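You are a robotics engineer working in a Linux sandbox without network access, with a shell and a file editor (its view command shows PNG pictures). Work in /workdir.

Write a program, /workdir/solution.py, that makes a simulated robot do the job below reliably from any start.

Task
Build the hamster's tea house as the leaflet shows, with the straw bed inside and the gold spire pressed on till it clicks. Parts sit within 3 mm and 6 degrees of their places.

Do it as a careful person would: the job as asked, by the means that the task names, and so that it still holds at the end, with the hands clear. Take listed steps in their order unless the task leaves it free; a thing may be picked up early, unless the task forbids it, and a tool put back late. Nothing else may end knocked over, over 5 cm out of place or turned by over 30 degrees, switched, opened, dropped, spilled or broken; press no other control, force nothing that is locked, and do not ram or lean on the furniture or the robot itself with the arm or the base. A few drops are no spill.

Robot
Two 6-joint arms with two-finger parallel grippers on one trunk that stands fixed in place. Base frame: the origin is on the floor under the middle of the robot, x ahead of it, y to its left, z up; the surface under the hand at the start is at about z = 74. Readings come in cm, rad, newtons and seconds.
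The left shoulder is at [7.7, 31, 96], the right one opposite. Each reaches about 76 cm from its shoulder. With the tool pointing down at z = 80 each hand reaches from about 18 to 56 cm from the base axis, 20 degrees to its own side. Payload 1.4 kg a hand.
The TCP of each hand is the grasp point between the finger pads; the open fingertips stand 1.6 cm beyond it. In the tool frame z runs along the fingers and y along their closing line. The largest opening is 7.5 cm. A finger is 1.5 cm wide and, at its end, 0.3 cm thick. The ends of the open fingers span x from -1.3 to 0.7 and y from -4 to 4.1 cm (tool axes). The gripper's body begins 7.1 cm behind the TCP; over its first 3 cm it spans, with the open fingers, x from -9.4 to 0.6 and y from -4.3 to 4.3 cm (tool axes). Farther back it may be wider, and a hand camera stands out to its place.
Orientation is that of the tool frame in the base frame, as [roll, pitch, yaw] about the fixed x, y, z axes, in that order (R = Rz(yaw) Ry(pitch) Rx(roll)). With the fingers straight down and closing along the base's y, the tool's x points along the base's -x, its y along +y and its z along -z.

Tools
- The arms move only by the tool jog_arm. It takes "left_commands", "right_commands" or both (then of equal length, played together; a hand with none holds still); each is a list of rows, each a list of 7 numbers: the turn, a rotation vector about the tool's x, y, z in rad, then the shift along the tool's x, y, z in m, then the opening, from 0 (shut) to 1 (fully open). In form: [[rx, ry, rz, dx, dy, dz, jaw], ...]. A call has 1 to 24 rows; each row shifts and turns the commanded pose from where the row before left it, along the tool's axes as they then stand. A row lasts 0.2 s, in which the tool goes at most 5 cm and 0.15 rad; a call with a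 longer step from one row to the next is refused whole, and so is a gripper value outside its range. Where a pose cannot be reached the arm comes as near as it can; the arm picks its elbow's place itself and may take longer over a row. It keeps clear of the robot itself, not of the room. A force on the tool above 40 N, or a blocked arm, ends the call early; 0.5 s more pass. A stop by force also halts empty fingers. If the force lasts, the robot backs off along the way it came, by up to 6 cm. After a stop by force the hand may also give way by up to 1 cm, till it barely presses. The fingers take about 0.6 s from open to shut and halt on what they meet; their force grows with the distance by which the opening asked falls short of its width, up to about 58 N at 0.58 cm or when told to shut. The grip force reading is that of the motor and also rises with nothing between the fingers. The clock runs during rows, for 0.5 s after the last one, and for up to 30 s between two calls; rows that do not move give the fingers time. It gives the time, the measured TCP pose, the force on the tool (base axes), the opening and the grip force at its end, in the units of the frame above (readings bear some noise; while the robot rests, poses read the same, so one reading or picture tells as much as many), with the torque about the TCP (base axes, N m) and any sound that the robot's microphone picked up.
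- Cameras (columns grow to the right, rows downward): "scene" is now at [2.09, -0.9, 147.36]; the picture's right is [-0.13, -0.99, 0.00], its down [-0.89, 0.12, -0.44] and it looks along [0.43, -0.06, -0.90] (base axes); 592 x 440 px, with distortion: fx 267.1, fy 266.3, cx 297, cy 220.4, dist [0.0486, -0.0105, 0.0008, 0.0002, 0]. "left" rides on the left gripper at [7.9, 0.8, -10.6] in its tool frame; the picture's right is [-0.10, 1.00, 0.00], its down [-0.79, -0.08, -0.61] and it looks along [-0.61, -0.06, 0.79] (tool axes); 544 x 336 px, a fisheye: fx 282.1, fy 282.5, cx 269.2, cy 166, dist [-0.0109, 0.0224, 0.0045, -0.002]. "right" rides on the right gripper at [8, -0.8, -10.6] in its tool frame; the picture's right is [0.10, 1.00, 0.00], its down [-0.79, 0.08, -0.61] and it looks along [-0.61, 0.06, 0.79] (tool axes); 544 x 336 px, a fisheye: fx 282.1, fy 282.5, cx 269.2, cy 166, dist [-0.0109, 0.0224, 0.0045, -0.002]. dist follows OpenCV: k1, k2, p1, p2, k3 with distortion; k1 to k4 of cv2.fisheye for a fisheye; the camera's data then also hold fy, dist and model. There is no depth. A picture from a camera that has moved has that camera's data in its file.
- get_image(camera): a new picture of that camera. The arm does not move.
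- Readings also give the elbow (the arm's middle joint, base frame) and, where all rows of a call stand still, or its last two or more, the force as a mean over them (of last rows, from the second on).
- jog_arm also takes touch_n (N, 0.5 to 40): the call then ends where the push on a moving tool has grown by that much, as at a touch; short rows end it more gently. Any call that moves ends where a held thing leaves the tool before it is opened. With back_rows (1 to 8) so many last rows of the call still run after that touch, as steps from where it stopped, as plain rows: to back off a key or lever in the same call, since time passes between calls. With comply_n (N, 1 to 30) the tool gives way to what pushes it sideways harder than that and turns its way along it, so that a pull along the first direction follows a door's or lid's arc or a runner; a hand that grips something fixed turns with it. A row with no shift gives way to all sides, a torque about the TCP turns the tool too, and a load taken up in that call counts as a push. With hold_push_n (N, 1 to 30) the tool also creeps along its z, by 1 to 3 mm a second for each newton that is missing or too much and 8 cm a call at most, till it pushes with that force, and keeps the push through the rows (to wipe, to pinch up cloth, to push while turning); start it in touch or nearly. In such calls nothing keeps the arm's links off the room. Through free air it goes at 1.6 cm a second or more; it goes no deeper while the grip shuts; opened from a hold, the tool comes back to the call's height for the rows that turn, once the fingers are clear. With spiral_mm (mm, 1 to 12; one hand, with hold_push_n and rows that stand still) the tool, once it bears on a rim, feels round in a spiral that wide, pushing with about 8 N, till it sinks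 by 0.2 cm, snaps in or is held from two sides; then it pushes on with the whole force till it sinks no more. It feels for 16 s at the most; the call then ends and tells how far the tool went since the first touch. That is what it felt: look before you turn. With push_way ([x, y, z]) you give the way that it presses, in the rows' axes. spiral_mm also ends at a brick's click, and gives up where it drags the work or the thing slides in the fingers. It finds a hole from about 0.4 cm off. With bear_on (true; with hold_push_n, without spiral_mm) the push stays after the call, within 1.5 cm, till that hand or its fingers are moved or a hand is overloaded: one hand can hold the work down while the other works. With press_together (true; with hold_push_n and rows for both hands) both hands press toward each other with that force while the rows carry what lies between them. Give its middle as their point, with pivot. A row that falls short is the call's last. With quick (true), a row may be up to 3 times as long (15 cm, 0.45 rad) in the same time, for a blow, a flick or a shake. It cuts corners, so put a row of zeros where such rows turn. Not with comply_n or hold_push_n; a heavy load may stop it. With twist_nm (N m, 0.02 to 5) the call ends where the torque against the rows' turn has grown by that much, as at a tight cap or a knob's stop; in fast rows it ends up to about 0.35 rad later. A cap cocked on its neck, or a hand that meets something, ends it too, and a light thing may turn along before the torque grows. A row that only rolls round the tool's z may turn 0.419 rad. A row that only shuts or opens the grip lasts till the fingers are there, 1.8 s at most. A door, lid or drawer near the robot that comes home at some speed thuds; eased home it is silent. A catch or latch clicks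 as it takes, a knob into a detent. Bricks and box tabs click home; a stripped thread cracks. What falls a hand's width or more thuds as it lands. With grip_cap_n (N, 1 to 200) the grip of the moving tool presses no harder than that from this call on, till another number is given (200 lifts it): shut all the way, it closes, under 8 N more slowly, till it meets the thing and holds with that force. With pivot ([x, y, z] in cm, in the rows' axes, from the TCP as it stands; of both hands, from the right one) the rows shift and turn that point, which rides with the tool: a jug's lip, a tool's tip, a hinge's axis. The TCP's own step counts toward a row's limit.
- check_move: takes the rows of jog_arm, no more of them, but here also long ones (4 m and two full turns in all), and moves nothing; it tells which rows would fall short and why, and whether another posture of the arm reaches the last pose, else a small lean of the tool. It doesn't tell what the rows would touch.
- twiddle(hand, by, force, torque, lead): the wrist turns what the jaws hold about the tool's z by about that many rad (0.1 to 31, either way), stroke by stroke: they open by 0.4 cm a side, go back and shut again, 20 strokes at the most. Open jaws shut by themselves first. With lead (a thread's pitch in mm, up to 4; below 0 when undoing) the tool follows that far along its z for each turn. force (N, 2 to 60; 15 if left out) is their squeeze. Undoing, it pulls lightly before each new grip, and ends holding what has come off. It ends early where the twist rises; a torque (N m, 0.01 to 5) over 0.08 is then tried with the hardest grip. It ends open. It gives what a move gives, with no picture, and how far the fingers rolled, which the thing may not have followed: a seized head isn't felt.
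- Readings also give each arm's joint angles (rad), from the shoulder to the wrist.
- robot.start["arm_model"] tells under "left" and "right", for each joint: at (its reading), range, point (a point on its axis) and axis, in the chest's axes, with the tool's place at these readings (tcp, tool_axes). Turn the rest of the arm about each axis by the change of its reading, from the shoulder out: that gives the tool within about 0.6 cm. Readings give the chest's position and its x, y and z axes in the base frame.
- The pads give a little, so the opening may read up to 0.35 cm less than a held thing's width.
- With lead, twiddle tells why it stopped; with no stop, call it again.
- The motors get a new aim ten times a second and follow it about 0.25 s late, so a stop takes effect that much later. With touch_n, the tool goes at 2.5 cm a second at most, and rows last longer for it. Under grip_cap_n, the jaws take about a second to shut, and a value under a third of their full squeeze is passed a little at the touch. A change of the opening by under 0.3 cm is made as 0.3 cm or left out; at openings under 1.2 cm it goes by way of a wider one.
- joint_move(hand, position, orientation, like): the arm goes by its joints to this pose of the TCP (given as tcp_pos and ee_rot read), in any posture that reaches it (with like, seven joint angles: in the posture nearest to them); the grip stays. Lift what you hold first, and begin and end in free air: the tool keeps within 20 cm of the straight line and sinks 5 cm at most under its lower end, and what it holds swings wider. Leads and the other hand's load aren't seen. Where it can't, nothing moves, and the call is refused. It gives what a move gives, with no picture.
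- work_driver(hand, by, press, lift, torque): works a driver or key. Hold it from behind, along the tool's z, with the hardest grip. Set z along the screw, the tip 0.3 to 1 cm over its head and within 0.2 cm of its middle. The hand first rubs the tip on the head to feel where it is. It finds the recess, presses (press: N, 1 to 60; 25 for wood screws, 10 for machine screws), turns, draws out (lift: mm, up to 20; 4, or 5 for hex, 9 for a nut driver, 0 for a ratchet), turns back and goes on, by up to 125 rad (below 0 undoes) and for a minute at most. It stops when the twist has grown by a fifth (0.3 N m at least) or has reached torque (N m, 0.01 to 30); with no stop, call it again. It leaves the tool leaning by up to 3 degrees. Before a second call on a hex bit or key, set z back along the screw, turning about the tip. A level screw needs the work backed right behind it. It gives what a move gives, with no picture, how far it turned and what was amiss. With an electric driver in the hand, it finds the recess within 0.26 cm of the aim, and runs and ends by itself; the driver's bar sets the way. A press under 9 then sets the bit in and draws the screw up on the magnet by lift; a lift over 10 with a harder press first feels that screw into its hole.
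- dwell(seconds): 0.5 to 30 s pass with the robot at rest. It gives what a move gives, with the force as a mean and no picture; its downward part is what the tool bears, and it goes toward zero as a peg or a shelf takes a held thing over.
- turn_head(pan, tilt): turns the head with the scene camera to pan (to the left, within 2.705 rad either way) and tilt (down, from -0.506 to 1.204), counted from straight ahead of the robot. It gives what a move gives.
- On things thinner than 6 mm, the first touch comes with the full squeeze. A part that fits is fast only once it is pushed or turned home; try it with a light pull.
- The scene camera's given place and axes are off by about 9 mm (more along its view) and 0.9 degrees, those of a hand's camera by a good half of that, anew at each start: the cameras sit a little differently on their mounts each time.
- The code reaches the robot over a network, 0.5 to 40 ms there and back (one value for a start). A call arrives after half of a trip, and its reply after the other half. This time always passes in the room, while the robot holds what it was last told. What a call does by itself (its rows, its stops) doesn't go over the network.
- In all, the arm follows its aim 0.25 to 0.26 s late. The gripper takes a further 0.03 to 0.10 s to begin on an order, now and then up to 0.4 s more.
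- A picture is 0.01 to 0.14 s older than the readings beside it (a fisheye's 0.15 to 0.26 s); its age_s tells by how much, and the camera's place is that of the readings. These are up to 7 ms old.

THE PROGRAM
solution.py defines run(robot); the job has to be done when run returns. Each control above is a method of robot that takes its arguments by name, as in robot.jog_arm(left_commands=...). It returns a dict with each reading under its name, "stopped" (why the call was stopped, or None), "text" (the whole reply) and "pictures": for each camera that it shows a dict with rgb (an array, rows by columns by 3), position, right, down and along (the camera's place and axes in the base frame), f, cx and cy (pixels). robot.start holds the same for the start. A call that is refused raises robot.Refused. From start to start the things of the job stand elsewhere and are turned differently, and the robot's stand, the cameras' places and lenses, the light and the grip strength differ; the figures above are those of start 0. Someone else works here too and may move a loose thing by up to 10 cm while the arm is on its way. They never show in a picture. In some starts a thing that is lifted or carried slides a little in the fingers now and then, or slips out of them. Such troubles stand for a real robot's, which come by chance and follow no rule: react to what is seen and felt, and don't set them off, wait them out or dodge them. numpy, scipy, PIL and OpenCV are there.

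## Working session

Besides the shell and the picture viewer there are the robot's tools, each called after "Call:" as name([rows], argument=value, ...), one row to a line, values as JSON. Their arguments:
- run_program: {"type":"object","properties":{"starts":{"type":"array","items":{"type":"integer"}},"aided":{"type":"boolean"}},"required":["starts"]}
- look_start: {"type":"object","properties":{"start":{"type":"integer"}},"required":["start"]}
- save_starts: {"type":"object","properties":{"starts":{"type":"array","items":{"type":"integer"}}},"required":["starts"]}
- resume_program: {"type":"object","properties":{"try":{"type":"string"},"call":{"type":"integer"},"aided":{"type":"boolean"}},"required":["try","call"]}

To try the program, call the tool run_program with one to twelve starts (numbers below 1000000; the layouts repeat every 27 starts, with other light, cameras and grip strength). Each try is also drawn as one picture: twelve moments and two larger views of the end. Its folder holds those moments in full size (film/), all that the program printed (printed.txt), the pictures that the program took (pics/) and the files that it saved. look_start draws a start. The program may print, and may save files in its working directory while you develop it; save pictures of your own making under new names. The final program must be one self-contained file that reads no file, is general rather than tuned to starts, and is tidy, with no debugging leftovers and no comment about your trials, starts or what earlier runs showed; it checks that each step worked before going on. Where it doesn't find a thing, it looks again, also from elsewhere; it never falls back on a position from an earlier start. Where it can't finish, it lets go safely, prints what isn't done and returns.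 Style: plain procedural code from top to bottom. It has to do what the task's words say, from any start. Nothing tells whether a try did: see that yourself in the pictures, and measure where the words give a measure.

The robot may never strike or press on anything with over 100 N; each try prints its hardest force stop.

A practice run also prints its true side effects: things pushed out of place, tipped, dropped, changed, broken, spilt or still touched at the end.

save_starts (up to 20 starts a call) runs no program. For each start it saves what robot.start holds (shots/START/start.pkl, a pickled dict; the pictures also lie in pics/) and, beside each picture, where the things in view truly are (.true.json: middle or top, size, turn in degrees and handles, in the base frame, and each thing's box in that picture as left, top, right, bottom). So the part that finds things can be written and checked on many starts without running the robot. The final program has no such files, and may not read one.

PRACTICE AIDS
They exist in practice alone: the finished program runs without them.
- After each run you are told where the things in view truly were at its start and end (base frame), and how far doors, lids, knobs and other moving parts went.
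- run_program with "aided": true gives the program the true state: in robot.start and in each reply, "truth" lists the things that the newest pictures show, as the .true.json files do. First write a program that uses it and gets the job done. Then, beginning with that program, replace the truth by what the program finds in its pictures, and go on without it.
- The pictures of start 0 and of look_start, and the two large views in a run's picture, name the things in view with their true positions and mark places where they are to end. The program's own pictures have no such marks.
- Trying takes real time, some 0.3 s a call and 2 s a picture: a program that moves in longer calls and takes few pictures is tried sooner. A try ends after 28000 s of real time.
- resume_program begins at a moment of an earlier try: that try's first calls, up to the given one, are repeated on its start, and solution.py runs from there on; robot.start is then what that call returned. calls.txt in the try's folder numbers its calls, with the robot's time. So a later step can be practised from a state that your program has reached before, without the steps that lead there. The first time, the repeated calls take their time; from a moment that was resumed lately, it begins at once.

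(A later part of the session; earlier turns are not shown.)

```bash
cd /workdir; cat src/p5_plan.py
```

```text
# ---------------------------------------------------------------- keeping clear

def balls(arm, q):
    """Middles and radii of balls that cover the arm and its camera; the last four cover the hand."""
    shoulder, elbow, pitch_joint, yaw_joint, t, wrist, R = links(q + bending(q, arm['fault']))
    middles = [*np.linspace(shoulder, elbow, 4), *np.linspace(elbow, pitch_joint, 5)[1:], yaw_joint,
               yaw_joint + 6.5 * wrist[:, 0], t + R @ (arm['eye']['t'] + [0.7, 0, -0.9]), t + R @ [3.5, 0, -12.3],
               *(t + np.array([[-4.4, 0, -12], [-4, 0, -6.5], [-1.5, 0, -3], [0, 0, 0]]) @ R.T)]
    radii = [4.5] * 8 + [4, 4, 2, 1.5, 4, 7, 5, 4]
    return np.array(middles) + arm['foot'] + arm['fault'][6:9], np.array(radii)


def hand_points(arm, q, opening):
    """Balls on the hand (of no size) and round the arm: middles, radii and the berth that each should be given."""
    finger = FINGER_SKIN + opening / 2 * Y
    points = np.vstack([finger, finger * [1, -1, 1], PALM_SKIN])
    R, t = tool_pose(arm, q)
    middles, radii = (values[4:-4] for values in balls(arm, q))
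    return (np.vstack([points @ R.T + t, middles]), np.r_[np.zeros(len(points)), radii],
            np.r_[np.clip(0.22 - 0.07 * points[:, 2], 0, 0.7), np.full(len(radii), 0.7)])


def clearance(points, radii, things):
    """How far each ball stays from the things, up to 3 cm."""
    gaps = np.full(len(points), 3.0)
    for thing in things:
        (R, t), model = world(thing), thing['model']
        local = R.T @ points.T - (t @ R)[:, None]
        near = np.maximum(model['lo'].min(0)[:, None] - local, local - model['hi'].max(0)[:, None]).max(0) < radii + gaps
        if near.any():
            gaps[near] = np.minimum(gaps[near], outside(model, local.T[near]) - radii[near])
    return gaps


def arms_apart(arm, q, other_q=None):
    (a, ra), (b, rb) = balls(arm, q), balls(other(arm), other(arm)['q'] if other_q is None else other_q)
    return (cdist(a, b) - ra[:, None] - rb).min()


def obstacles(*but):
    return [thing for thing in S['things'] + S['room'] if not any(thing is b for b in but)]


def trunk(arm, q):
    """The robot's own body where the arm believes it to be, at these joint readings."""
    R, t = forward(q)
    return node(*chain(tool_pose(arm, q), undo((R, t + arm['foot']))), TRUNK)


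def room_at(arm, q, opening, things):
    """The clearance of the hand, and of what it holds, from these things."""
    points, radii, berth = hand_points(arm, q, opening)
    radii = radii + berth
    if arm['held'] is not None:
        R, t = chain(tool_pose(arm, q), (arm['held']['R'], arm['held']['t']))
        load = arm['held']['kind']['skin'] @ R.T + t
        points, radii = np.vstack([points, load]), np.r_[radii, np.zeros(len(load))]
    return min(clearance(points, radii, things).min(), 2 + clearance(points, radii, [trunk(arm, q)]).min() * 2)


def paced(path, speed):
    """Spreads rows over a path of joint readings, `speed` cm to a row and slower at both ends."""
    path = np.array(path)
    poses = [forward(q) for q in path]
    lengths = [max(np.linalg.norm(b[1] - a[1]), 30 * np.linalg.norm(rotv(b[0] @ a[0].T)), 1e-6) for a, b in zip(poses, poses[1:])]
    along = np.r_[0, np.cumsum(lengths)]
    marks = [along[-1]]
    while marks[-1] > 0:
        marks.append(marks[-1] - min(speed, 0.5 * len(marks), 0.7 + 0.6 * marks[-1]))
    return [np.array([np.interp(mark, along, column) for column in path.T]) for mark in marks[-2::-1]]


def straight(arm, start, end):
    """Joint readings along the straight line between two poses of the tool."""
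    turn = rotv(end[0] @ start[0].T)
    count = int(np.linalg.norm(end[1] - start[1])) + 2
    return [joints_for(arm, (rotm(turn * k) @ start[0], start[1] + (end[1] - start[1]) * k))[0] for k in np.linspace(0, 1, count)]


def glide(arm, goal, speed):
    if joints_for(arm, goal)[1] < 0:
        raise Trouble('the %s arm is too short' % arm['name'])
    if not follow(arm, paced(straight(arm, world(arm['tool']), goal), speed)):
        raise Trouble('the arm was stopped')


def raised(arm, pose, height):
    """Joint readings from a pose up to a height. Where the arm is too short for that, the tool leans outward."""
    path, lean = [], 0.0
    out = unit((pose[1] - arm['foot'] - arm['fault'][6:9]) * [1, 1, 0])
    for z in np.linspace(pose[1][2], max(height, pose[1][2]), int(max(height - pose[1][2], 0) / 1.5) + 2):
        while True:
            q, spare = joints_for(arm, (rotm(np.cross(out, Z) * lean) @ pose[0], np.r_[pose[1][:2], z]))
            if spare > 0.6 or lean > 0.7 or not path:
                break
            lean += 0.04
        path.append(np.clip(q, Q_LOW + 0.03, Q_HIGH - 0.03))
    return path


def rise(arm, height, speed):
    pose = world(arm['tool'])
    if not follow(arm, paced(raised(arm, pose, pose[1][2] + height), speed)):
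        raise Trouble('the arm was stopped')


def route(arm, goal):
    """A path to the goal: up, across at the least height that clears everything well, and down. None if there is none."""
    start, things = world(arm['tool']), obstacles(arm['held'])
    near = np.linalg.norm(goal[1][:2] - start[1][:2]) < 4 and degrees_between(goal[0][:, 0], start[0][:, 0]) < 20
    things += [] if near else [node(model=LOW_AIR)]
    best, lowest = (-9, None), min(start[1][2], goal[1][2])
    for height in np.arange(lowest, 38, 2.0):
        up, down = raised(arm, start, height), raised(arm, goal, height)[::-1]
        across = list(np.linspace(up[-1], down[0], int(np.abs(down[0] - up[-1]).max() / 0.05) + 2))
        room = 2.0
        for q in across[::-1]:
            room = min(room, room_at(arm, q, max(arm['gap'], 7.5 * arm['jaw']), things))
            if room <= best[0]:
                break
        if room > best[0]:
            best = room, up + across + down
        if room >= 2:
            break
    return best[1] if best[0] > 0.7 else None


LOW_AIR = shape([(box(-22, 22, -55, 50, -2, 3.5), ANY)])  # loose parts may lie anywhere in here


def parked(arm):
    return DOWN, arm['foot'] + arm['fault'][6:9] + [20, 15 * arm['side'], 3]


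def crosses(arm, path):
    """Whether a path comes too near to the other arm."""
    return min(arms_apart(arm, q) for q in path) < min(4, arms_apart(arm, arm['q']) - 0.5)


def travel(arm, goal):
    """Takes the tool to a pose in free air; the other arm makes way if it has to."""
    for _ in range(3):
        path = route(arm, goal)
        if path is None:
            park(arm)
            path = route(arm, goal)
        if path is not None and other(arm)['held'] is None and crosses(arm, path):
            park(other(arm))
        if path is None:
            raise Trouble('there is no free way for the %s hand' % arm['name'])
        if follow(arm, paced(path, 3.5)):
            return anchor(arm)
    arm['barred'].append(goal[1])
    raise Trouble('the %s arm was stopped on its way' % arm['name'])


def park(arm):
    if np.linalg.norm(arm['tool']['t'] - parked(arm)[1]) > 3:
        path = route(arm, parked(arm))
        if path is None or not follow(arm, paced(path, 3.5)):
            raise Trouble('the %s arm cannot withdraw' % arm['name'])


# ---------------------------------------------------------------- choosing grips and viewpoints

HOVER = 2.0  # how high a part is held over the mouth of its seat while the cameras look
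FOLDED = 2.28  # with the elbow bent farther than this, the hand may meet its own arm


def strain(arm, poses, height):
    """How awkward it is for the arm to work at these poses of the tool and at a height over them."""
    q, spare = joints_for(arm, poses)
    spare = np.minimum(spare, joints_for(arm, lifted(poses, height))[1] + 0.35)
    lean = np.degrees(np.arccos(np.clip(-poses[0][..., 2, 2], -1, 1)))
    cost = (np.maximum(lean - 15, 0) / 25) ** 2 + np.maximum(3 - spare, 0) ** 2 / 3 + np.maximum(poses[0][..., 2, 0], -0.2)
    cost += q ** 2 @ [0, 0, 0, 0, 0.1, 0.05] + 20 * np.maximum(q[..., 2] - FOLDED, 0)
    return np.where((spare > 0.9) & (lean < 78), cost, np.inf)


def finger_room(arm, pose, part, width, around):
    """How cramped it is for the hand to come straight down on a part and shut, and the opening that is best for that."""
    path = [joints_for(arm, lifted(pose, height))[0] for height in (0, 1.5, 3, 5)]
    best = np.inf, None
    for slack in (2.2, 1.2, 0.8) + (0.45,) * (part['model'] is SPIRE['model']):
        room, opening = 2.5, min(width + slack, 7.5)
        for q, gap in [(path[0], width + 0.4)] + [(q, opening) for q in path]:
            points, radii, berth = hand_points(arm, q, gap)
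            room = min(room, (clearance(points, radii, around) / berth).min(), 3 * room_at(arm, q, gap, []) - 5)
            if room < 0.45 or clearance(points, radii, [part]).min() < 0.1:
                if gap < opening:
                    return best
                break
        else:
            best = min(best, (0.7 * (2.2 - slack) + 2.5 - room + 6 * max(1 - room, 0), opening))
            if room > 2:
                break
    return best


def scraping(arm, sort, poses, body):
    """A quick test of many holds: no end of cost where the camera or the palm would meet the mat, the table or the robot."""
    corners = np.array([arm['eye']['t'] + [0.7, 0, -0.9], (-9.3, -2.6, -4.5), (-9.3, 2.6, -4.5)]) - (FINGER_END - sort['bites'][-1]) * Z
    points, radii = poses[1][:, None] + corners @ poses[0].transpose(0, 2, 1), np.array([2.3, 0.23, 0.23])
    floor = TABLE_TOP * ((np.abs(points[..., :2]) - MAT).max(2) > radii)
    free = (points[..., 2] - floor > radii).all(1) & (outside(TRUNK, (points[:, 0] - body['t']) @ body['R']) > 2)
    return np.where(free, 0, np.inf)


def grip_options(part, seats):
    """Each way (cost, arm, number of the hold, seat) to hold the part such that an arm reaches it and one of the seats."""
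    sort, options = part['kind'], []
    turns, points, _, dislikes = sort['holds']
    poses = chain(world(part), (turns, points))
    for arm in part.get('arms', free_arms()):
        body = trunk(arm, arm['q'])
        first = strain(arm, poses, 4) + scraping(arm, sort, poses, body) + dislikes
        for failed, R in part['failures']:
            first += 2 * (failed is arm) * ((poses[0] * R).sum((1, 2)) > 2.8)
        numbers = np.flatnonzero(first < np.inf)
        for seat in seats if len(numbers) else ():
            poses_there = chain(seat, (turns[numbers], points[numbers]))
            costs = first[numbers] + strain(arm, poses_there, seat[2] + HOVER) + scraping(arm, sort, poses_there, body) + 0.8 * seat[3]
            if sort is SPIRE and seat[2]:
                costs[poses_there[0][:, 2, 2] > -0.76] = np.inf  # too oblique for pressing
            options += [(costs[k], arm, numbers[k], seat) for k in np.flatnonzero(costs < np.inf)]
    return sorted(options, key=lambda option: option[0])


def least_cost(part, seats):
    return min((option[0] for option in grip_options(part, seats)), default=np.inf)


def plan_grip(part, seats, worst, known):
    """The best grip with room for the fingers at both ends: `hold` is the tool's pose in the part's frame.
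    The room that has been worked out for holds of the part as it lies is kept in `known`."""
    sort, best, around = part['kind'], None, obstacles(part, part.get('for'))
    for cost, arm, number, seat in grip_options(part, seats)[:1500]:
        if cost >= worst:
            break
        R, point, width, _ = (column[number] for column in sort['holds'])
        for bite in sort['bites']:
            hold, key = (R, point - (FINGER_END - bite) * R[:, 2]), (arm['name'], number, bite)
            if key not in known:
                known[key] = finger_room(arm, chain(world(part), hold), part, width, around)
            total = cost + known[key][0] + 1.5 * (1 - bite / sort['bites'][0])
            if total < worst:
                total += 0.6 * finger_room(arm, chain(seat, hold), node(*seat[:2], sort['model']), width, around)[0]
            if total < worst:
                worst = total
                best = dict(arm=arm, hold=hold, point=point, width=width, opening=known[key][1], seat=seat, cost=total)
    return best


def seats_at(sort, pose, depth, drop=0.0):
    """A seat is a pose to let the part go in, how deep it has gone in by then, and how far it has yet to slide down.
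    These are all that look alike."""
    return [(pose[0] @ rz(2 * np.pi * k / sort['turns']), pose[1] + drop * Z, depth - drop, drop) for k in range(sort['turns'])]


def any_grip(part, worst=np.inf):
    """The best grip on a part as it lies, wherever it is to go."""
    return plan_grip(part, seats_at(part['kind'], world(part), 0)[:1], worst, {})


def pointing_down(closing):
    return np.array([np.cross(closing, -Z), closing, -Z]).T


def bearings(part):
    """How the fingertips can bear on a part to draw it clear: their place, their opening, the tool's turns and the way to go.
    They go astride a spire that lies too near an edge, and behind a bed that leans over the mat's."""
    R, t = world(part)
    found = []
    if part['kind'] is SPIRE and R[2, 2] < 0.5:
        body, across = SPIRE['skin'] @ R.T + t, unit(np.cross(R[:, 2], Z))
        ways = [way for way in (across, -across) if t[2] < 0 or (np.abs(t + 4 * way)[:2] < MAT).all()] or [across]
        way = max(ways, key=lambda way: clearance(body + way + 2 * Z, 2 + 0 * body[:, 0], obstacles(part)).sum())
        turns = [rotm(lean * across) @ pointing_down(side * across) for side in SIGNS for lean in (0, -0.2, 0.2)]
        for opening in (1.1, 0.7):
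            height = body[:, 2].min() + 0.65 + np.sqrt(0.75 ** 2 - (opening / 2) ** 2)
            found.append((np.r_[(t + 0.65 * R[:, 2])[:2], height], opening, turns, way))
    if part['kind'] is BED and R[2, 2] < 0.98:
        uphill = unit(R[:, 2] * [-1, -1, 0])
        turns = [ry(lean) @ pointing_down(rz(k * np.pi / 12)[0]) for k in range(24) for lean in np.arange(0, 0.6, 0.05)]
        for side in [2.2 * s * R[:, 0] for s in SIGNS] + [2.8 * s * R[:, 1] for s in SIGNS]:
            inward = unit(side * [-1, -1, 0])
            for run_up in (1.7, 2.0) if inward @ uphill > 0.45 else ():
                tips = t + 0.3 * R[:, 2] + side - run_up * inward + 0.6 * unit(uphill - (inward @ uphill) * inward)
                found.append((tips, 0.4, turns, inward * (run_up - 0.8 + 1.4 / (inward @ uphill)) + (0.3 - tips[2]) * Z))
    return found


def drawn(pose, way):
    """The tool's pose when its fingertips have gone this way, by a swing under the palm."""
    R = rotm(np.cross(way, Z) / 10) @ pose[0]
    return R, pose[1] + way + FINGER_END * (pose[0] - R)[:, 2]


def plan_draw(part):
    """The easiest of the bearings that leaves the hand room all the way, or None."""
    def fits(arm, path, things):
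        least = 0.5 if part['kind'] is BED else 2 if opening > 1 else 0.1
        return all((clearance(points, radii, things) / berth).min() > least and room_at(arm, q, opening, []) > 2
                   for q in path for points, radii, berth in [hand_points(arm, q, opening)])

    for tips, opening, turns, way in bearings(part):
        options = [(strain(arm, (R, tips), 4) + 100 * (1 + R[2, 2]), arm, (R, tips - FINGER_END * R[:, 2]))
                   for arm in free_arms() for R in turns]
        for cost, arm, pose in sorted((option for option in options if option[0] < np.inf), key=lambda option: option[0]):
            if (fits(arm, straight(arm, pose, lifted(pose, 4)), obstacles() if part['kind'] is BED else obstacles(part))
                    and fits(arm, straight(arm, pose, drawn(pose, way)), obstacles(part))):
                return dict(arm=arm, hold=chain(undo(world(part)), pose), opening=opening, way=way, cost=cost, seat=world(part))
    return None


def on_mat(sort, R, spot):
    """The pose of a part that is turned so and touches the mat, with its middle over a spot."""
    t = spot - R @ sort['middle']
    return R, t - (sort['model']['points'] @ R[2] + t[2]).min() * Z


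def remoteness(spot):
    """How far a spot lies from the handiest places on the mat, in front and to both sides of the house."""
    return abs(abs(spot[1]) - 14) + 0.5 * abs(spot[0] + 6)


def stations(part):
    """Where a part can be set down to be gripped anew: the pose that it then has, and the seats that lead to it."""
    sort, found = part['kind'], []
    others = [thing for thing in S['things'] if thing is not part and thing['parent'] is None]
    for R, t in sort['holders']:
        if clearance(sort['skin'] + t, 0 * sort['skin'][:, 0], others[2:]).min() > 0.3:
            found.append(((R, t), seats_at(sort, (R, t), 1.0)))
    if found and world(part)[0][2, 2] > 0.9:
        return found
    under, disc = ground(np.zeros(3), 42, others), lathe(*[(r, 0) for r in np.linspace(0.3, sort['radius'] + 0.7, 8)], n=32)
    spots = [np.array([x, y, 0.0]) for x in np.arange(-12, 13, 4) for y in np.arange(-36, 37, 4)]
    spots = [spot for spot in spots if np.abs(under(np.clip(spot + disc, -42, 42))).max() < 0.1]
    for number, spot in enumerate(sorted(spots, key=remoteness)):
        for face, turns in sort['rests'][:2]:
            for yaw in np.arange(0, 2 * np.pi / turns - 0.01, np.pi / 4) if face is UPRIGHT or number < 8 or number % 4 == 0 else ():
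                pose = on_mat(sort, rz(yaw) @ face, spot)
                seats = seats_at(sort, pose, 0)
                for tilt in (-sort['rocks'], sort['rocks']) if face is UPRIGHT and sort['rocks'] else ():
                    seats += [(*on_mat(sort, seat[0] @ ry(tilt), spot), 0, 0) for seat in seats[:sort['turns']]]
                found.append((pose, seats))
    return found


def plan_move(part, seats, stops, places):
    """The first grip of the easiest way to one of the seats, with so many stops at most to grip the part anew.
    The stations are kept in `places`, each with the least that it can cost to go on from there with no stop."""
    known = {}
    best = plan_grip(part, seats, np.inf, known) if stops == 0 else plan_move(part, seats, stops - 1, places)
    if stops == 0 or (not any_grip(part) if best is None else best['cost'] < 6 or stops > 1):
        return best
    for pose, leading in [] if places else stations(part):
        there = dict(part, R=pose[0], t=pose[1], failures=[], **{'for': part})
        if np.abs(difference(pose, world(part))).max() > 0.3:
            places.append((there, leading, least_cost(there, seats)))
    ways = [(least_cost(part, leading) + (stops > 1 or onward) + 0.1 * remoteness(there['t']), there, leading)
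            for there, leading, onward in places if (onward == np.inf) == (stops > 1)]
    for least, there, leading in sorted(ways, key=lambda way: way[0])[:40]:
        worst = np.inf if best is None else best['cost'] - 3
        first = plan_grip(part, leading, worst, known) if least < worst else None
        second = first and plan_move(there, seats, stops - 1, places)
        if second and first['cost'] + second['cost'] + 0.1 * remoteness(there['t']) < worst:
            best = dict(first, cost=first['cost'] + second['cost'] + 0.1 * remoteness(there['t']) + 3)
            if stops > 1:
                break
    return best


def looking_at(arm, point, distance, heading, slope):
    """The tool's pose in which its camera sees a point, just clear of the fingertips, from this direction."""
    sight = unit(arm['eye']['R'] @ [0, -0.27, 1])
    R = rz(heading) @ ry(slope - np.arctan2(sight[2], -sight[0])) @ DOWN
    return R, point - R @ (arm['eye']['t'] + distance * sight)


def viewpoint(arm, points, things, distances, slopes, across=None, other_q=None):
    """A pose from which the hand's camera sees the points well, if need be from across another line of sight."""
    middle, here, options = points.mean(0), world(arm['tool']), []
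    for heading in np.radians(np.arange(-135, 136, 15)):
        for slope in np.radians(slopes):
            for distance in distances:
                pose = looking_at(arm, middle, distance, heading, slope)
                q, spare = joints_for(arm, pose)
                if spare > 1.5 and q[2] < FOLDED and (other_q is None or min(arms_apart(arm, q, o) for o in other_q) > 6):
                    cost = 0.02 * distance + 0.05 * q[5] ** 2 + 0.003 * np.linalg.norm(pose[1] - here[1])
                    cost += 0.3 * abs(slope - np.radians(slopes[0]))
                    cost += sum(np.linalg.norm(pose[1] - barred) < 8 for barred in arm['barred'])
                    cost += 0 if across is None else np.cos(heading - np.arctan2(across[1], across[0])) ** 2
                    options.append((cost, pose, q))
    best, least = None, np.inf
    for cost, pose, q in sorted(options, key=lambda option: option[0]):
        if cost >= least:
            break
        eye = pose[1] + pose[0] @ arm['eye']['t']
        distance = np.linalg.norm(points - eye, axis=1)
        cost += 1.5 * np.mean(cast(things, eye, (points - eye) / distance[:, None])[0] < distance - 0.5)
        if cost < least and room_at(arm, q, 7.5, obstacles() + [node(model=LOW_AIR)]) > 2.2:
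            path = [] if other_q is None else route(arm, pose)
            if other_q is None or path is not None and not crosses(arm, path):
                best, least = pose, cost
    return best
```

```bash
cd /workdir; cat src/p6_see.py src/p7_pick.py
```

```text
# ---------------------------------------------------------------- looking

MAT_COLOUR = np.array([82, 105, 85.0])


def make_view(picture, camera, parent):
    """A picture on a camera's node, scaled so that the lit mat has its usual colour."""
    rgb = picture['rgb'].astype(np.float32)
    soft = cv2.GaussianBlur(rgb, (0, 0), 1.5)[::2, ::2].reshape(-1, 3)
    warm, blue = np.log((soft[:, [0, 2]] + 8) / (soft[:, [1]] + 8)).T
    mat = soft[(warm < -0.1) & (np.abs(blue + 0.2) < 0.25) & (soft[:, 1] > 28)]
    if len(mat) > 600:
        S['gain'][camera] = MAT_COLOUR / np.median(mat[mat[:, 1] >= np.median(mat[:, 1])], axis=0)
    rgb *= S['gain'].get(camera, 1)
    lens, maps = {key: picture.get(key) for key in ('f', 'fy', 'cx', 'cy', 'dist', 'model')}, colour_maps(rgb)
    if S['parts']['spire'][0]['parent'] is not None:  # the spire mirrors the fingers that hold it
        maps[GOLD] = np.maximum(maps[GOLD], maps[HAND])
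    return dict(node(parent=parent), lens=lens, rgb=rgb, maps=maps)


def take_view(camera, parent):
    return make_view(S['robot'].get_image(camera=camera)['pictures'][camera], camera, parent)


def sights():
    """All that can be seen or can hide something."""
    return S['things'] + S['room'][:1] + [piece for arm in S['arms'] for piece in arm['fingers'] + arm['body']]


def landmarks():
    return [thing for thing in S['things'] if thing['fixed']]


def share_met(lines, things, wanted):
    """The share of these things' outlines that lay on edges of the pictures."""
    if lines is None:
        return 0.0
    numbers = [k for k, thing in enumerate(things) if any(thing is w for w in wanted)]
    mine = np.isin(lines['number'], numbers) & lines['clear']
    return lines['met'][mine].sum() / (mine.sum() + 3)


def calibrate(arm, views):
    """Finds how the camera sits on its hand, from the fingers' outlines. Tells how well they fit."""
    eye, pieces = arm['eye'], arm['fingers'] + arm['body']
    R, t, best = eye['R'], eye['t'], (-1, None)
    for offset in [(0, 0, 0)] + [(x, y, z) for x, y in ((0, 0), (0, 0.6), (0, -0.6), (0.6, 0), (-0.6, 0)) for z in (0.9, -0.9)]:
        eye['R'], eye['t'] = R, t + R @ offset
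        loosen(eye, leeway(0.45, 0.6), eye['t'])
        lines = fit([(view, pieces, arm['fingers']) for view in views], [eye], 24)
        share = share_met(lines, pieces, pieces)
        log('mount', arm['name'], offset, share, eye['t'] - t, rotv(eye['R'] @ R.T) * 57)  #D
        if share > best[0]:
            best = share, dict(eye)
        if share > 0.78:
            break
    eye.update(best[1])
    snap(views, lines, 'mount')  #D
    return best[0]


def fit_widening(mover, views, wanted, spread, pivot, reach, spacing, widths=(1, 1.6, 2.5, 4)):
    """Moves a thing, or a camera's carrier, till the wanted things fit the pictures, searching wider while they fit poorly."""
    things, start, best = sights(), (mover['R'], mover['t']), (-1, None)
    for wider in widths:
        mover['R'], mover['t'] = start
        loosen(mover, wider * spread, pivot)
        share = share_met(fit([(view, things, wanted) for view in views], [mover], min(int(wider * reach), 70), spacing), things, wanted)
        log('    widen', len(wanted), wider, reach, share, mover['step'])  #D
        if share > best[0] + 0.07:
            best = share, dict(mover)
        if share > 0.6:
            break
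    mover.update(best[1])
    return best[0]


def find_board(picture):
    """The board's pose in the robot's frame, from a picture of the scene camera, whose node is put in place too."""
    camera = S['scene']
    camera['R'], camera['t'] = read = camera_pose(picture)
    view = make_view(picture, 'scene', camera)
    flat = np.stack(np.meshgrid(np.arange(0, 100, 0.5), np.arange(-90, 90, 0.5), [MAT_HEIGHT]), -1)[:, :, 0]
    most = 0
    for yaw in np.radians(np.arange(-20, 21, 2)):
        pixels = project(view, flat @ rz(yaw).T)
        green = lookup(view['maps'][GREEN], pixels) * inside(view, pixels)
        green = cv2.GaussianBlur(cv2.blur(green, (int(4 * MAT[0]), int(4 * MAT[1]))), (0, 0), 2)
        if green.max() > most:
            most, board = green.max(), (rz(yaw), rz(yaw) @ flat.reshape(-1, 3)[green.argmax()])
    if most < 0.2:
        return None
    camera['R'], camera['t'] = chain(undo(board), read)
    share = fit_widening(camera, [view], landmarks(), leeway(1.2, 1.2), np.zeros(3), 8, 5)
    log('board', most, share, show(board))  #D
    R, t = chain(read, undo(world(camera)))
    sight = t - read[1]
    return (rz(rotv(R)[2]), t + sight * (MAT_HEIGHT - t[2]) / sight[2]) if share > 0.35 else None


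def scene_view():
    view = take_view('scene', S['scene'])
    fit([(view, sights(), landmarks())], [loosen(S['scene'], leeway(0.1, 0.1), np.zeros(3))], 4)
    return view


def find_leaflet(view):
    """Notes the space to keep out of behind the mat: the leaflet's if that shows, else all where it might stand."""
    leaflet = node(t=(19.5, 0, TABLE_TOP), model=LEAFLET)
    things = sights() + [leaflet]
    lines = fit([(view, things, [leaflet])], [loosen(leaflet, leeway((3, 5, 0.01), (0.1, 0.1, 8)), leaflet['t'])], 40, 3)
    log('leaflet', share_met(lines, things, [leaflet]), show(world(leaflet)))  #D
    if share_met(lines, things, [leaflet]) > 0.35:
        S['room'].append(node(*world(leaflet), leaflet_space(22.5)))
        S['backdrop'].append(leaflet)
    else:
        S['room'].append(node(t=(15.5, 0, TABLE_TOP), model=leaflet_space(36)))


def hand_view(arm):
    """A picture from a hand at rest, with the hand fitted to the landmarks."""
    view = take_view(arm['name'], arm['eye'])
    spread = np.linalg.cholesky(uncertainty(arm)[2])
    blur = view['lens']['f'] * (np.linalg.norm(spread[:3]) / 25 + np.linalg.norm(spread[3:]))
    view['share'] = fit_widening(arm['tool'], [view], landmarks(), spread, arm['tool']['t'], np.clip(1.5 * blur, 8, 50), 5)
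    return view


def look(arms, part=None, spread=None, pivot=None, reach=12):
    """Finds where these hands truly are, and fits a part within its spread. Gives the views and how well the part fits."""
    rest(arms[0], 3)
    views, things, share = [hand_view(arm) for arm in arms], sights(), 0.0
    free, wanted = [arm['tool'] for arm in arms], [mark for mark in landmarks() if mark is not part]
    if part is not None:
        fit_widening(part, views, [part], spread, pivot, reach, 3, (1, 2.5))
        free, wanted = free + [part], wanted + [part]
    lines = fit([(view, things, wanted) for view in views], free, 4, 3.5)
    snap(views, lines)  #D
    if part is not None:
        share = share_met(lines, things, [part])
    log('look', [(a['name'], round(v['share'], 2), difference(world(a['tool']), tool_pose(a, a['q'])) * [1, 1, 1, 57, 57, 57]) for a, v in zip(arms, views)])  #D
    if part is not None: log('  part', part['kind']['name'], share, part['prior'][3] @ part['step'] * [1, 1, 1, 57, 57, 57], show(world(part)))  #D
    for arm, view in zip(arms, views):
        if view['share'] > 0.3:
            learn(arm)
    return views, share


# ---------------------------------------------------------------- finding loose parts

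def middle_of(part):
    R, t = world(part)
    return t + R @ part['kind']['middle']


def ground(centre, radius, things):
    """A function that gives the height of the surface under points near the centre."""
    steps = np.arange(-radius, radius + 0.2, 0.2)
    eye = np.r_[centre[:2], 600]
    rays = np.stack(np.meshgrid(steps, steps, [-600], indexing='ij'), -1).reshape(-1, 3)
    rays /= np.linalg.norm(rays, axis=1)[:, None]
    heights = np.maximum(600 + cast(things, eye, rays)[0] * rays[:, 2], TABLE_TOP).reshape(len(steps), -1)
    return lambda points: heights[tuple(np.clip(np.round((points[:, :2] - centre[:2] + radius) / 0.2), 0, len(steps) - 1).astype(int).T)]


def stray_colour(view, sort, things):
    """A map of the pixels in the part's own colour that no known thing accounts for."""
    own = view['maps'][sort['colour']]
    pixels = np.stack(np.meshgrid(np.arange(0, own.shape[1], 2), np.arange(0, own.shape[0], 2)), -1)
    colour = cast(things + S['backdrop'], world(view)[1], rays_of(view, pixels.reshape(-1, 2)))[1].reshape(pixels.shape[:2])
    alike = [sort['colour'], HAND, WHITE] + [STRAW] * (sort is SPIRE)
    known = cv2.dilate(np.isin(colour, alike).astype(np.uint8), np.ones((3, 3), np.uint8))
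    return own * (1 - cv2.resize(known, own.shape[::-1], interpolation=cv2.INTER_NEAREST))


def likely_places(view, sort, stray, count):
    """Places on the table where the stray colour gathers in a patch of the part's size."""
    flat = np.stack(np.meshgrid(np.arange(-21, 24, 0.25), np.arange(-56, 52, 0.25), [0.5 * sort['middle'][2]]), -1)[:, :, 0]
    pixels = project(view, flat)
    plan = lookup(stray, pixels) * inside(view, pixels, 0)
    size = sort['radius'] / 0.25
    patch = cv2.GaussianBlur(plan, (0, 0), 0.4 * size) - 0.7 * cv2.GaussianBlur(plan, (0, 0), size)
    places = []
    while len(places) < count and patch.max() > 0.04:
        places.append(flat.reshape(-1, 3)[patch.argmax()])
        patch[np.linalg.norm(flat - places[-1], axis=2) < 1.2 * sort['radius']] = 0
    return places


def patch_of(view, sort, stray, place, things):
    """A grid of pixels round a place, with their rays, their colours and how far known things let them see."""
    eye = world(view)[1]
    half = 1.5 * sort['radius'] * view['lens']['f'] / np.linalg.norm(place - eye)
    pixels = project(view, place) + np.stack(np.meshgrid(*[np.linspace(-half, half, 30)] * 2), -1)
    rays, seen = rays_of(view, pixels.reshape(-1, 2)), inside(view, pixels, 0).ravel()
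    return dict(eye=eye, rays=rays[seen], far=cast(things, eye, rays[seen])[0], stray=lookup(stray, pixels).ravel()[seen],
                maps=np.array([lookup(one, pixels).ravel()[seen] for one in view['maps']]))


def overlap(patch, part):
    """How well the part's colours cover those of a patch (0 to 1), and the shift that would centre them."""
    far, colour, _, _ = cast([part], patch['eye'], patch['rays'])
    shown = far < patch['far'] + 0.3
    tinted = np.flatnonzero(shown & (colour != ANY))
    own = shown & (colour == part['kind']['colour'])
    if not own.any() or patch['stray'].sum() < 1:
        return 0.0, np.zeros(3)
    rays = np.array([patch['stray'] @ patch['rays'], patch['rays'][own].sum(0)])
    ends = rays * (middle_of(part) - patch['eye'])[2] / rays[:, 2:]
    return patch['maps'][colour[tinted], tinted].sum() / (len(tinted) + patch['stray'][~own].sum()), ends[0] - ends[1]


def lay(part, R, middle, under, downhill):
    """Lays a part, turned so, on the surface under its middle; over a step it leans till it lies lowest."""
    sort, lowest = part['kind'], np.inf
    for lean in np.arange(0, 0.75 if downhill.any() else 0.01, 0.07):
        leaned = rotm(np.cross(Z, downhill) * lean) @ R
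        points = (sort['sole'] - sort['middle']) @ leaned.T + middle
        rise = (under(points) - points[:, 2]).max()
        if rise < lowest - 0.03:
            lowest, part['R'], part['t'] = rise, leaned, middle - leaned @ sort['middle'] + rise * Z


def resting_spread(part, shift, turn):
    """A part that lies level can only slide and swivel; one that leans over a step is less sure."""
    up = Z @ world(part)[0]
    level = min(abs(degrees_between(up, Z) - degrees_between(Z @ face, Z)) for face, _ in part['kind']['rests']) < 2.5
    return leeway((shift, shift, 0.04 if level else 0.2), (0.7, 0.7, turn) if level else (4, 4, turn))


def guesses(patch, part, place, things):
    """The best matching ways for the part to rest near a place. A spire may lie close beside a step as well as over it."""
    sort, best = part['kind'], []
    under = ground(place, 2 * sort['radius'] + 1, things)
    ring = lathe((0.8 * sort['radius'], 0))
    heights = under(place + ring)
    surfaces = [(under, -unit(heights @ ring) * (np.linalg.norm(heights @ ring) > sort['radius']))]
    if sort is SPIRE and np.ptp(heights) > 0.5:
        surfaces += [(lambda points, z=z: z, np.zeros(3)) for z in (TABLE_TOP, 0) if np.abs(heights - z).min() < 0.1]
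    for surface, downhill in surfaces:
        for face, turns in sort['rests']:
            found = []
            for yaw in np.arange(0, 2 * np.pi / turns - 0.01, np.pi / 12):
                middle = place
                for _ in range(3):
                    lay(part, rz(yaw) @ face, middle, surface, downhill)
                    match, shift = overlap(patch, part)
                    found.append((match, part['R'], part['t']))
                    middle = middle + shift * min(1, 0.5 * sort['radius'] / (np.linalg.norm(shift) + 1e-6))
                found[-3:] = [max(found[-3:], key=lambda guess: guess[0])]
            best += sorted(found, key=lambda guess: -guess[0])[:max(4 // len(sort['rests']), 2)]
    return sorted(best, key=lambda guess: -guess[0])


def find_in(view, part, earlier):
    """Looks for a part all over a picture and leaves it at the best match, or as it was if that is nearly as good.
    Its outline has to fit the earlier views too, if a little to the side. Tells how good the match is (0 to 1)."""
    sort, things = part['kind'], [thing for thing in sights() if thing is not part]
    solid = [thing for thing in S['things'] if thing is not part and thing['parent'] is None]
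    stray, before = stray_colour(view, sort, things), dict(part)
    best, earlier = (0.0, part['R'], part['t']), [loosen(one, leeway(0.5, 0.1), one['t']) for one in earlier]
    for place in likely_places(view, sort, stray, 3):
        patch = patch_of(view, sort, stray, place, things)
        tries = [(overlap(patch, before)[0], *world(before))] + guesses(patch, part, place, solid)
        for number, (first, part['R'], part['t']) in enumerate(tries):
            if first > 0.2 and first > 0.6 * best[0]:
                loosen(part, resting_spread(part, 0.5, 8), middle_of(part))
                for one in earlier:
                    set_step(one, np.zeros(6))
                reach = int(np.clip(view['lens']['f'] / np.linalg.norm(place - patch['eye']), 6, 16))
                lines = fit([(one, things + [part], [part]) for one in (view, *earlier)], [part, *earlier], reach, 2.5)
                merit = (overlap(patch, part)[0] + share_met(lines, things + [part], [part])) / 2
                merit += 0.05 * (number == 0 and not earlier)
                log('    guess', sort['name'], place, first, merit, show(world(part)))  #D
                if merit > best[0]:
                    best = merit, part['R'], part['t']
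    merit, part['R'], part['t'] = best
    if sort is STOREY:  # its ends look alike: the top is where it was before, or else where toppling off the mat takes it
        outward = unit(part['t'] - np.clip(part['t'], (4 - MAT[0], 4 - MAT[1], -9), (MAT[0] - 4, MAT[1] - 4, 9)))
        if part['R'][:, 2] @ (before['R'][:, 2] + 0.5 * outward) < 0:
            part['R'], part['t'] = chain(world(part), (DOWN, 2 * sort['middle']))
    log('find', sort['name'], merit, show(world(part)))  #D
    return merit


# ---------------------------------------------------------------- picking up

FULL_GRIP = 200  # the cap that leaves the fingers all their force, as pressing needs


def spot(view, part, least=0.4, earlier=()):
    """Takes a part's place from a picture, if it shows there."""
    before = part['R'], part['t']
    if find_in(view, part, earlier) > least:
        part['fixed'], part['lost'] = False, False
        return True
    part['R'], part['t'] = before
    return False


def eye_on(part, point, slopes, across=None):
    """Brings a free hand to where its camera sees a point. Gives the arm, or None if there is no such place."""
    for arm in sorted(free_arms(), key=lambda arm: -arm['side'] * point[1]):
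        pose = viewpoint(arm, point + lathe((2, 0.5), n=6), obstacles(part), (24, 28, 33), slopes, across)
        if pose is not None and route(arm, pose) is not None:
            travel(arm, pose)
            set_jaws(arm, 7.5)
            return arm
    return None


def view_of(part, point, slopes=(75, 60, 45), across=None):
    """A view of a point of the table, or None. It keeps its place when the hand moves on."""
    arm = eye_on(part, point, slopes, across)
    if arm is None:
        return None
    view = look([arm])[0][0]
    attach(view, None)
    return view


def glance(part, point, again=True):
    """Looks for a part near a point; one that shows only at the picture's side gets a second look."""
    view = view_of(part, point)
    if view is None or not spot(view, part, 0.45):
        return False
    return not again or np.linalg.norm(middle_of(part) - point) < 7 or glance(part, middle_of(part), False)


def size_up(part):
    """Looks at a lying spire from its side and from above: one line of sight does not tell whether its tip is down."""
    views = [view_of(part, middle_of(part), slopes, part['R'][:, 2]) for slopes in ((25, 35, 45), (85, 75, 65))]
    return None not in views and spot(views[1], part, 0.45, views[:1])


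def locate(part):
    """Finds a part anew: the head's camera gives a hint, and the hands' cameras search the table from there."""
    for arm in S['arms']:
        park(arm)
    hint = middle_of(part)
    if spot(scene_view(), part, 0.15) and glance(part, middle_of(part)):
        return
    points = [np.array([x, y, 0.0]) for x in (-12, 11) for y in (-42, -26, -9, 9, 26, 42)]
    for point in [hint * [1, 1, 0]] + sorted(points, key=lambda point: np.linalg.norm(point - hint)):
        if glance(part, point):
            return
    part['lost'] = True
    raise Trouble('the %s is nowhere to be seen' % part['kind']['name'])


def hidden(view, part):
    """Whether other things keep most of a part from a camera."""
    return len(outline(view, sights(), [part])['point']) < 0.25 * len(outline(view, [part], [part])['point'])


def recheck(arm, part, thorough):
    """Looks at a part from the hand over it, and all round it if it is not quite there. Tells whether its place is known."""
    if part['fixed']:
        views, share = look([arm], part, leeway((0.08, 0.15, 0.03), (1, 3, 2)), part['t'] + 0.5 * Z)
        return share > 0.3 or spot(views[0], part)
    views, share = look([arm], part, resting_spread(part, 0.3, 4), middle_of(part))
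    if share > 0.5 and not thorough or hidden(views[0], part):
        return not thorough
    return spot(views[0], part) or share > 0.35


def nearest_turn(part, hold, pose):
    """Renames the part's like sides so that the hold comes nearest to a pose of the tool. Gives the hold's pose."""
    turns = part['kind']['turns']
    part['R'] = max((part['R'] @ rz(2 * np.pi * k / turns) for k in range(turns)), key=lambda R: np.trace(R @ hold[0] @ pose[0].T))
    return chain(world(part), hold)


def lift_neighbour(part, seats):
    """Where a part in its holder is in the way of a loose part, one hand holds it aside. Gives the other hand's grip."""
    waiting = [thing for thing in S['things'][2:] if thing['fixed'] and not thing['built']]
    for neighbour in waiting if not part['fixed'] and len(free_arms()) == 2 else ():
        home = world(neighbour)
        if np.linalg.norm(home[1] - part['t']) < 14:
            neighbour['t'] = home[1] - 50 * Z
            plan, neighbour['t'] = plan_move(part, seats, 1, []), home[1]
            if plan is not None:
                neighbour.update(arms=[other(plan['arm'])], holder=seats_at(neighbour['kind'], home, 1.0))
                try:
                    park(pick(neighbour, neighbour['holder']))
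                finally:
                    del neighbour['arms']
                return plan
    return None


def approach(part, seats):
    """Brings a hand close over the part and looks, till the part lies as the grip was planned for."""
    for attempt in range(6):
        if part['lost'] or not (attempt or part['fixed'] or any_grip(part)):
            locate(part)
        thorough = not size_up(part) if part['kind'] is SPIRE and part['R'][2, 2] < 0.9 else attempt == 0
        plan = plan_move(part, seats, 2, []) or plan_draw(part) or lift_neighbour(part, seats)
        if plan is None:
            part['lost'] = not part['fixed']
            raise Trouble('there is no way to grip the ' + part['kind']['name'])
        arm, planned = plan['arm'], chain(world(part), plan['hold'])
        log('plan', arm['name'], plan['cost'], 'open', plan['opening'], 'lean', degrees_between(planned[0][:, 2], -Z), show(planned), 'to', show(plan['seat']), plan['seat'][2:])  #D
        part['failures'].append((arm, planned[0]))
        set_jaws(arm, plan['opening'])
        travel(arm, lifted(planned, 4))
        for close in (False, True):
            part['lost'] = not recheck(arm, part, thorough and not close)
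            pose = nearest_turn(part, plan['hold'], planned)
            moved = difference(pose, planned, FINGER_END * Z)
            if part['lost'] or np.linalg.norm(moved[:3]) > 0.7 or np.linalg.norm(moved[3:]) > 0.15:
                break
            if close:
                return plan
            glide(arm, lifted(pose, 1.8), 1.0)
        if attempt == 0 or not part['lost']:
            part['failures'].pop()
    raise Trouble('the %s does not lie still' % part['kind']['name'])


def grasp(part, plan):
    """Goes down on the part and shuts the fingers, which square it up between them."""
    arm, goal = plan['arm'], chain(world(part), plan['hold'])
    trim(arm, lifted(goal, 1.5), FINGER_END * Z, (0.15, 0.5, 2, 2))
    glide(arm, lifted(goal, 0.4), 0.7)
    trim(arm, goal, FINGER_END * Z, (0.1, 0.1, 1.5, 1.5))
    log('grasp miss', difference(goal, world(arm['tool']), FINGER_END * Z))  #D
    arm['width'] = plan['width']
    set_jaws(arm, 0, grip_cap_n=20 if part['kind'] is BED else FULL_GRIP if part['kind'] is SPIRE and plan['seat'][2] else 35)
    log('gap', arm['gap'], 'force', S['reply'][arm['name'] + '_grip_force'])  #D
    if not holding(arm):
        raise Trouble('the fingers have missed the ' + part['kind']['name'])
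    part['from'] = (*world(part), part['fixed'])
    attach(part, arm['tool'])
    point = part['R'] @ plan['point'] + part['t']
    part['R'] = rotm(np.cross(part['R'] @ plan['hold'][0][:, 1], Y)) @ part['R']
    part['t'] = point * [1, 0, 1] - part['R'] @ plan['point']
    arm['held'], arm['bound'], part['fixed'] = part, plan['seat'], False


def draw_out(part, plan):
    """Sets the fingertips to a part and draws it a little way."""
    arm, pose, tips = plan['arm'], chain(world(part), plan['hold']), FINGER_END * Z
    trim(arm, lifted(pose, 1.2), tips, (0.07, 0.2, 2, 2))
    trim(arm, lifted(pose, 0.7), tips, (0.1, 0.1, 2, 2))
    trim(arm, lifted(pose, 0.3), tips, (0.07, 0.07, 2, 2))
    trim(arm, pose, tips, (0.12, 0.05, 3, 3), 5)
    log('astride', difference(pose, world(arm['tool']), tips), S['reply'][arm['name'] + '_contact_force'])  #D
    S['robot'].get_image(camera=arm['name'])  #D
    for share in np.linspace(0, 1, 7)[1:] ** 1.5:
        trim(arm, drawn(pose, share * plan['way']), tips, (0.08 + 0.15 * share, 0.08, 3, 3), 4)
        log('drawn', difference(pose, world(arm['tool']), tips), S['reply'][arm['name'] + '_contact_force'])  #D
        S['robot'].get_image(camera=arm['name'])  #D
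    rest(arm)
    rise(arm, 4, 0.5)
    part['t'], part['failures'] = part['t'] + 0.7 * plan['way'], []
    part['lost'] = not recheck(arm, part, True)


def pick(part, seats):
    """Takes a part up. Gives the arm, which is bound for one of the seats or for a place on the way."""
    for _ in range(4):
        plan = approach(part, seats)
        if 'way' not in plan:
            grasp(part, plan)
            rise(plan['arm'], 3.5, 0.5)
            return plan['arm']
        draw_out(part, plan)
    raise Trouble('the %s cannot be drawn clear' % part['kind']['name'])
```

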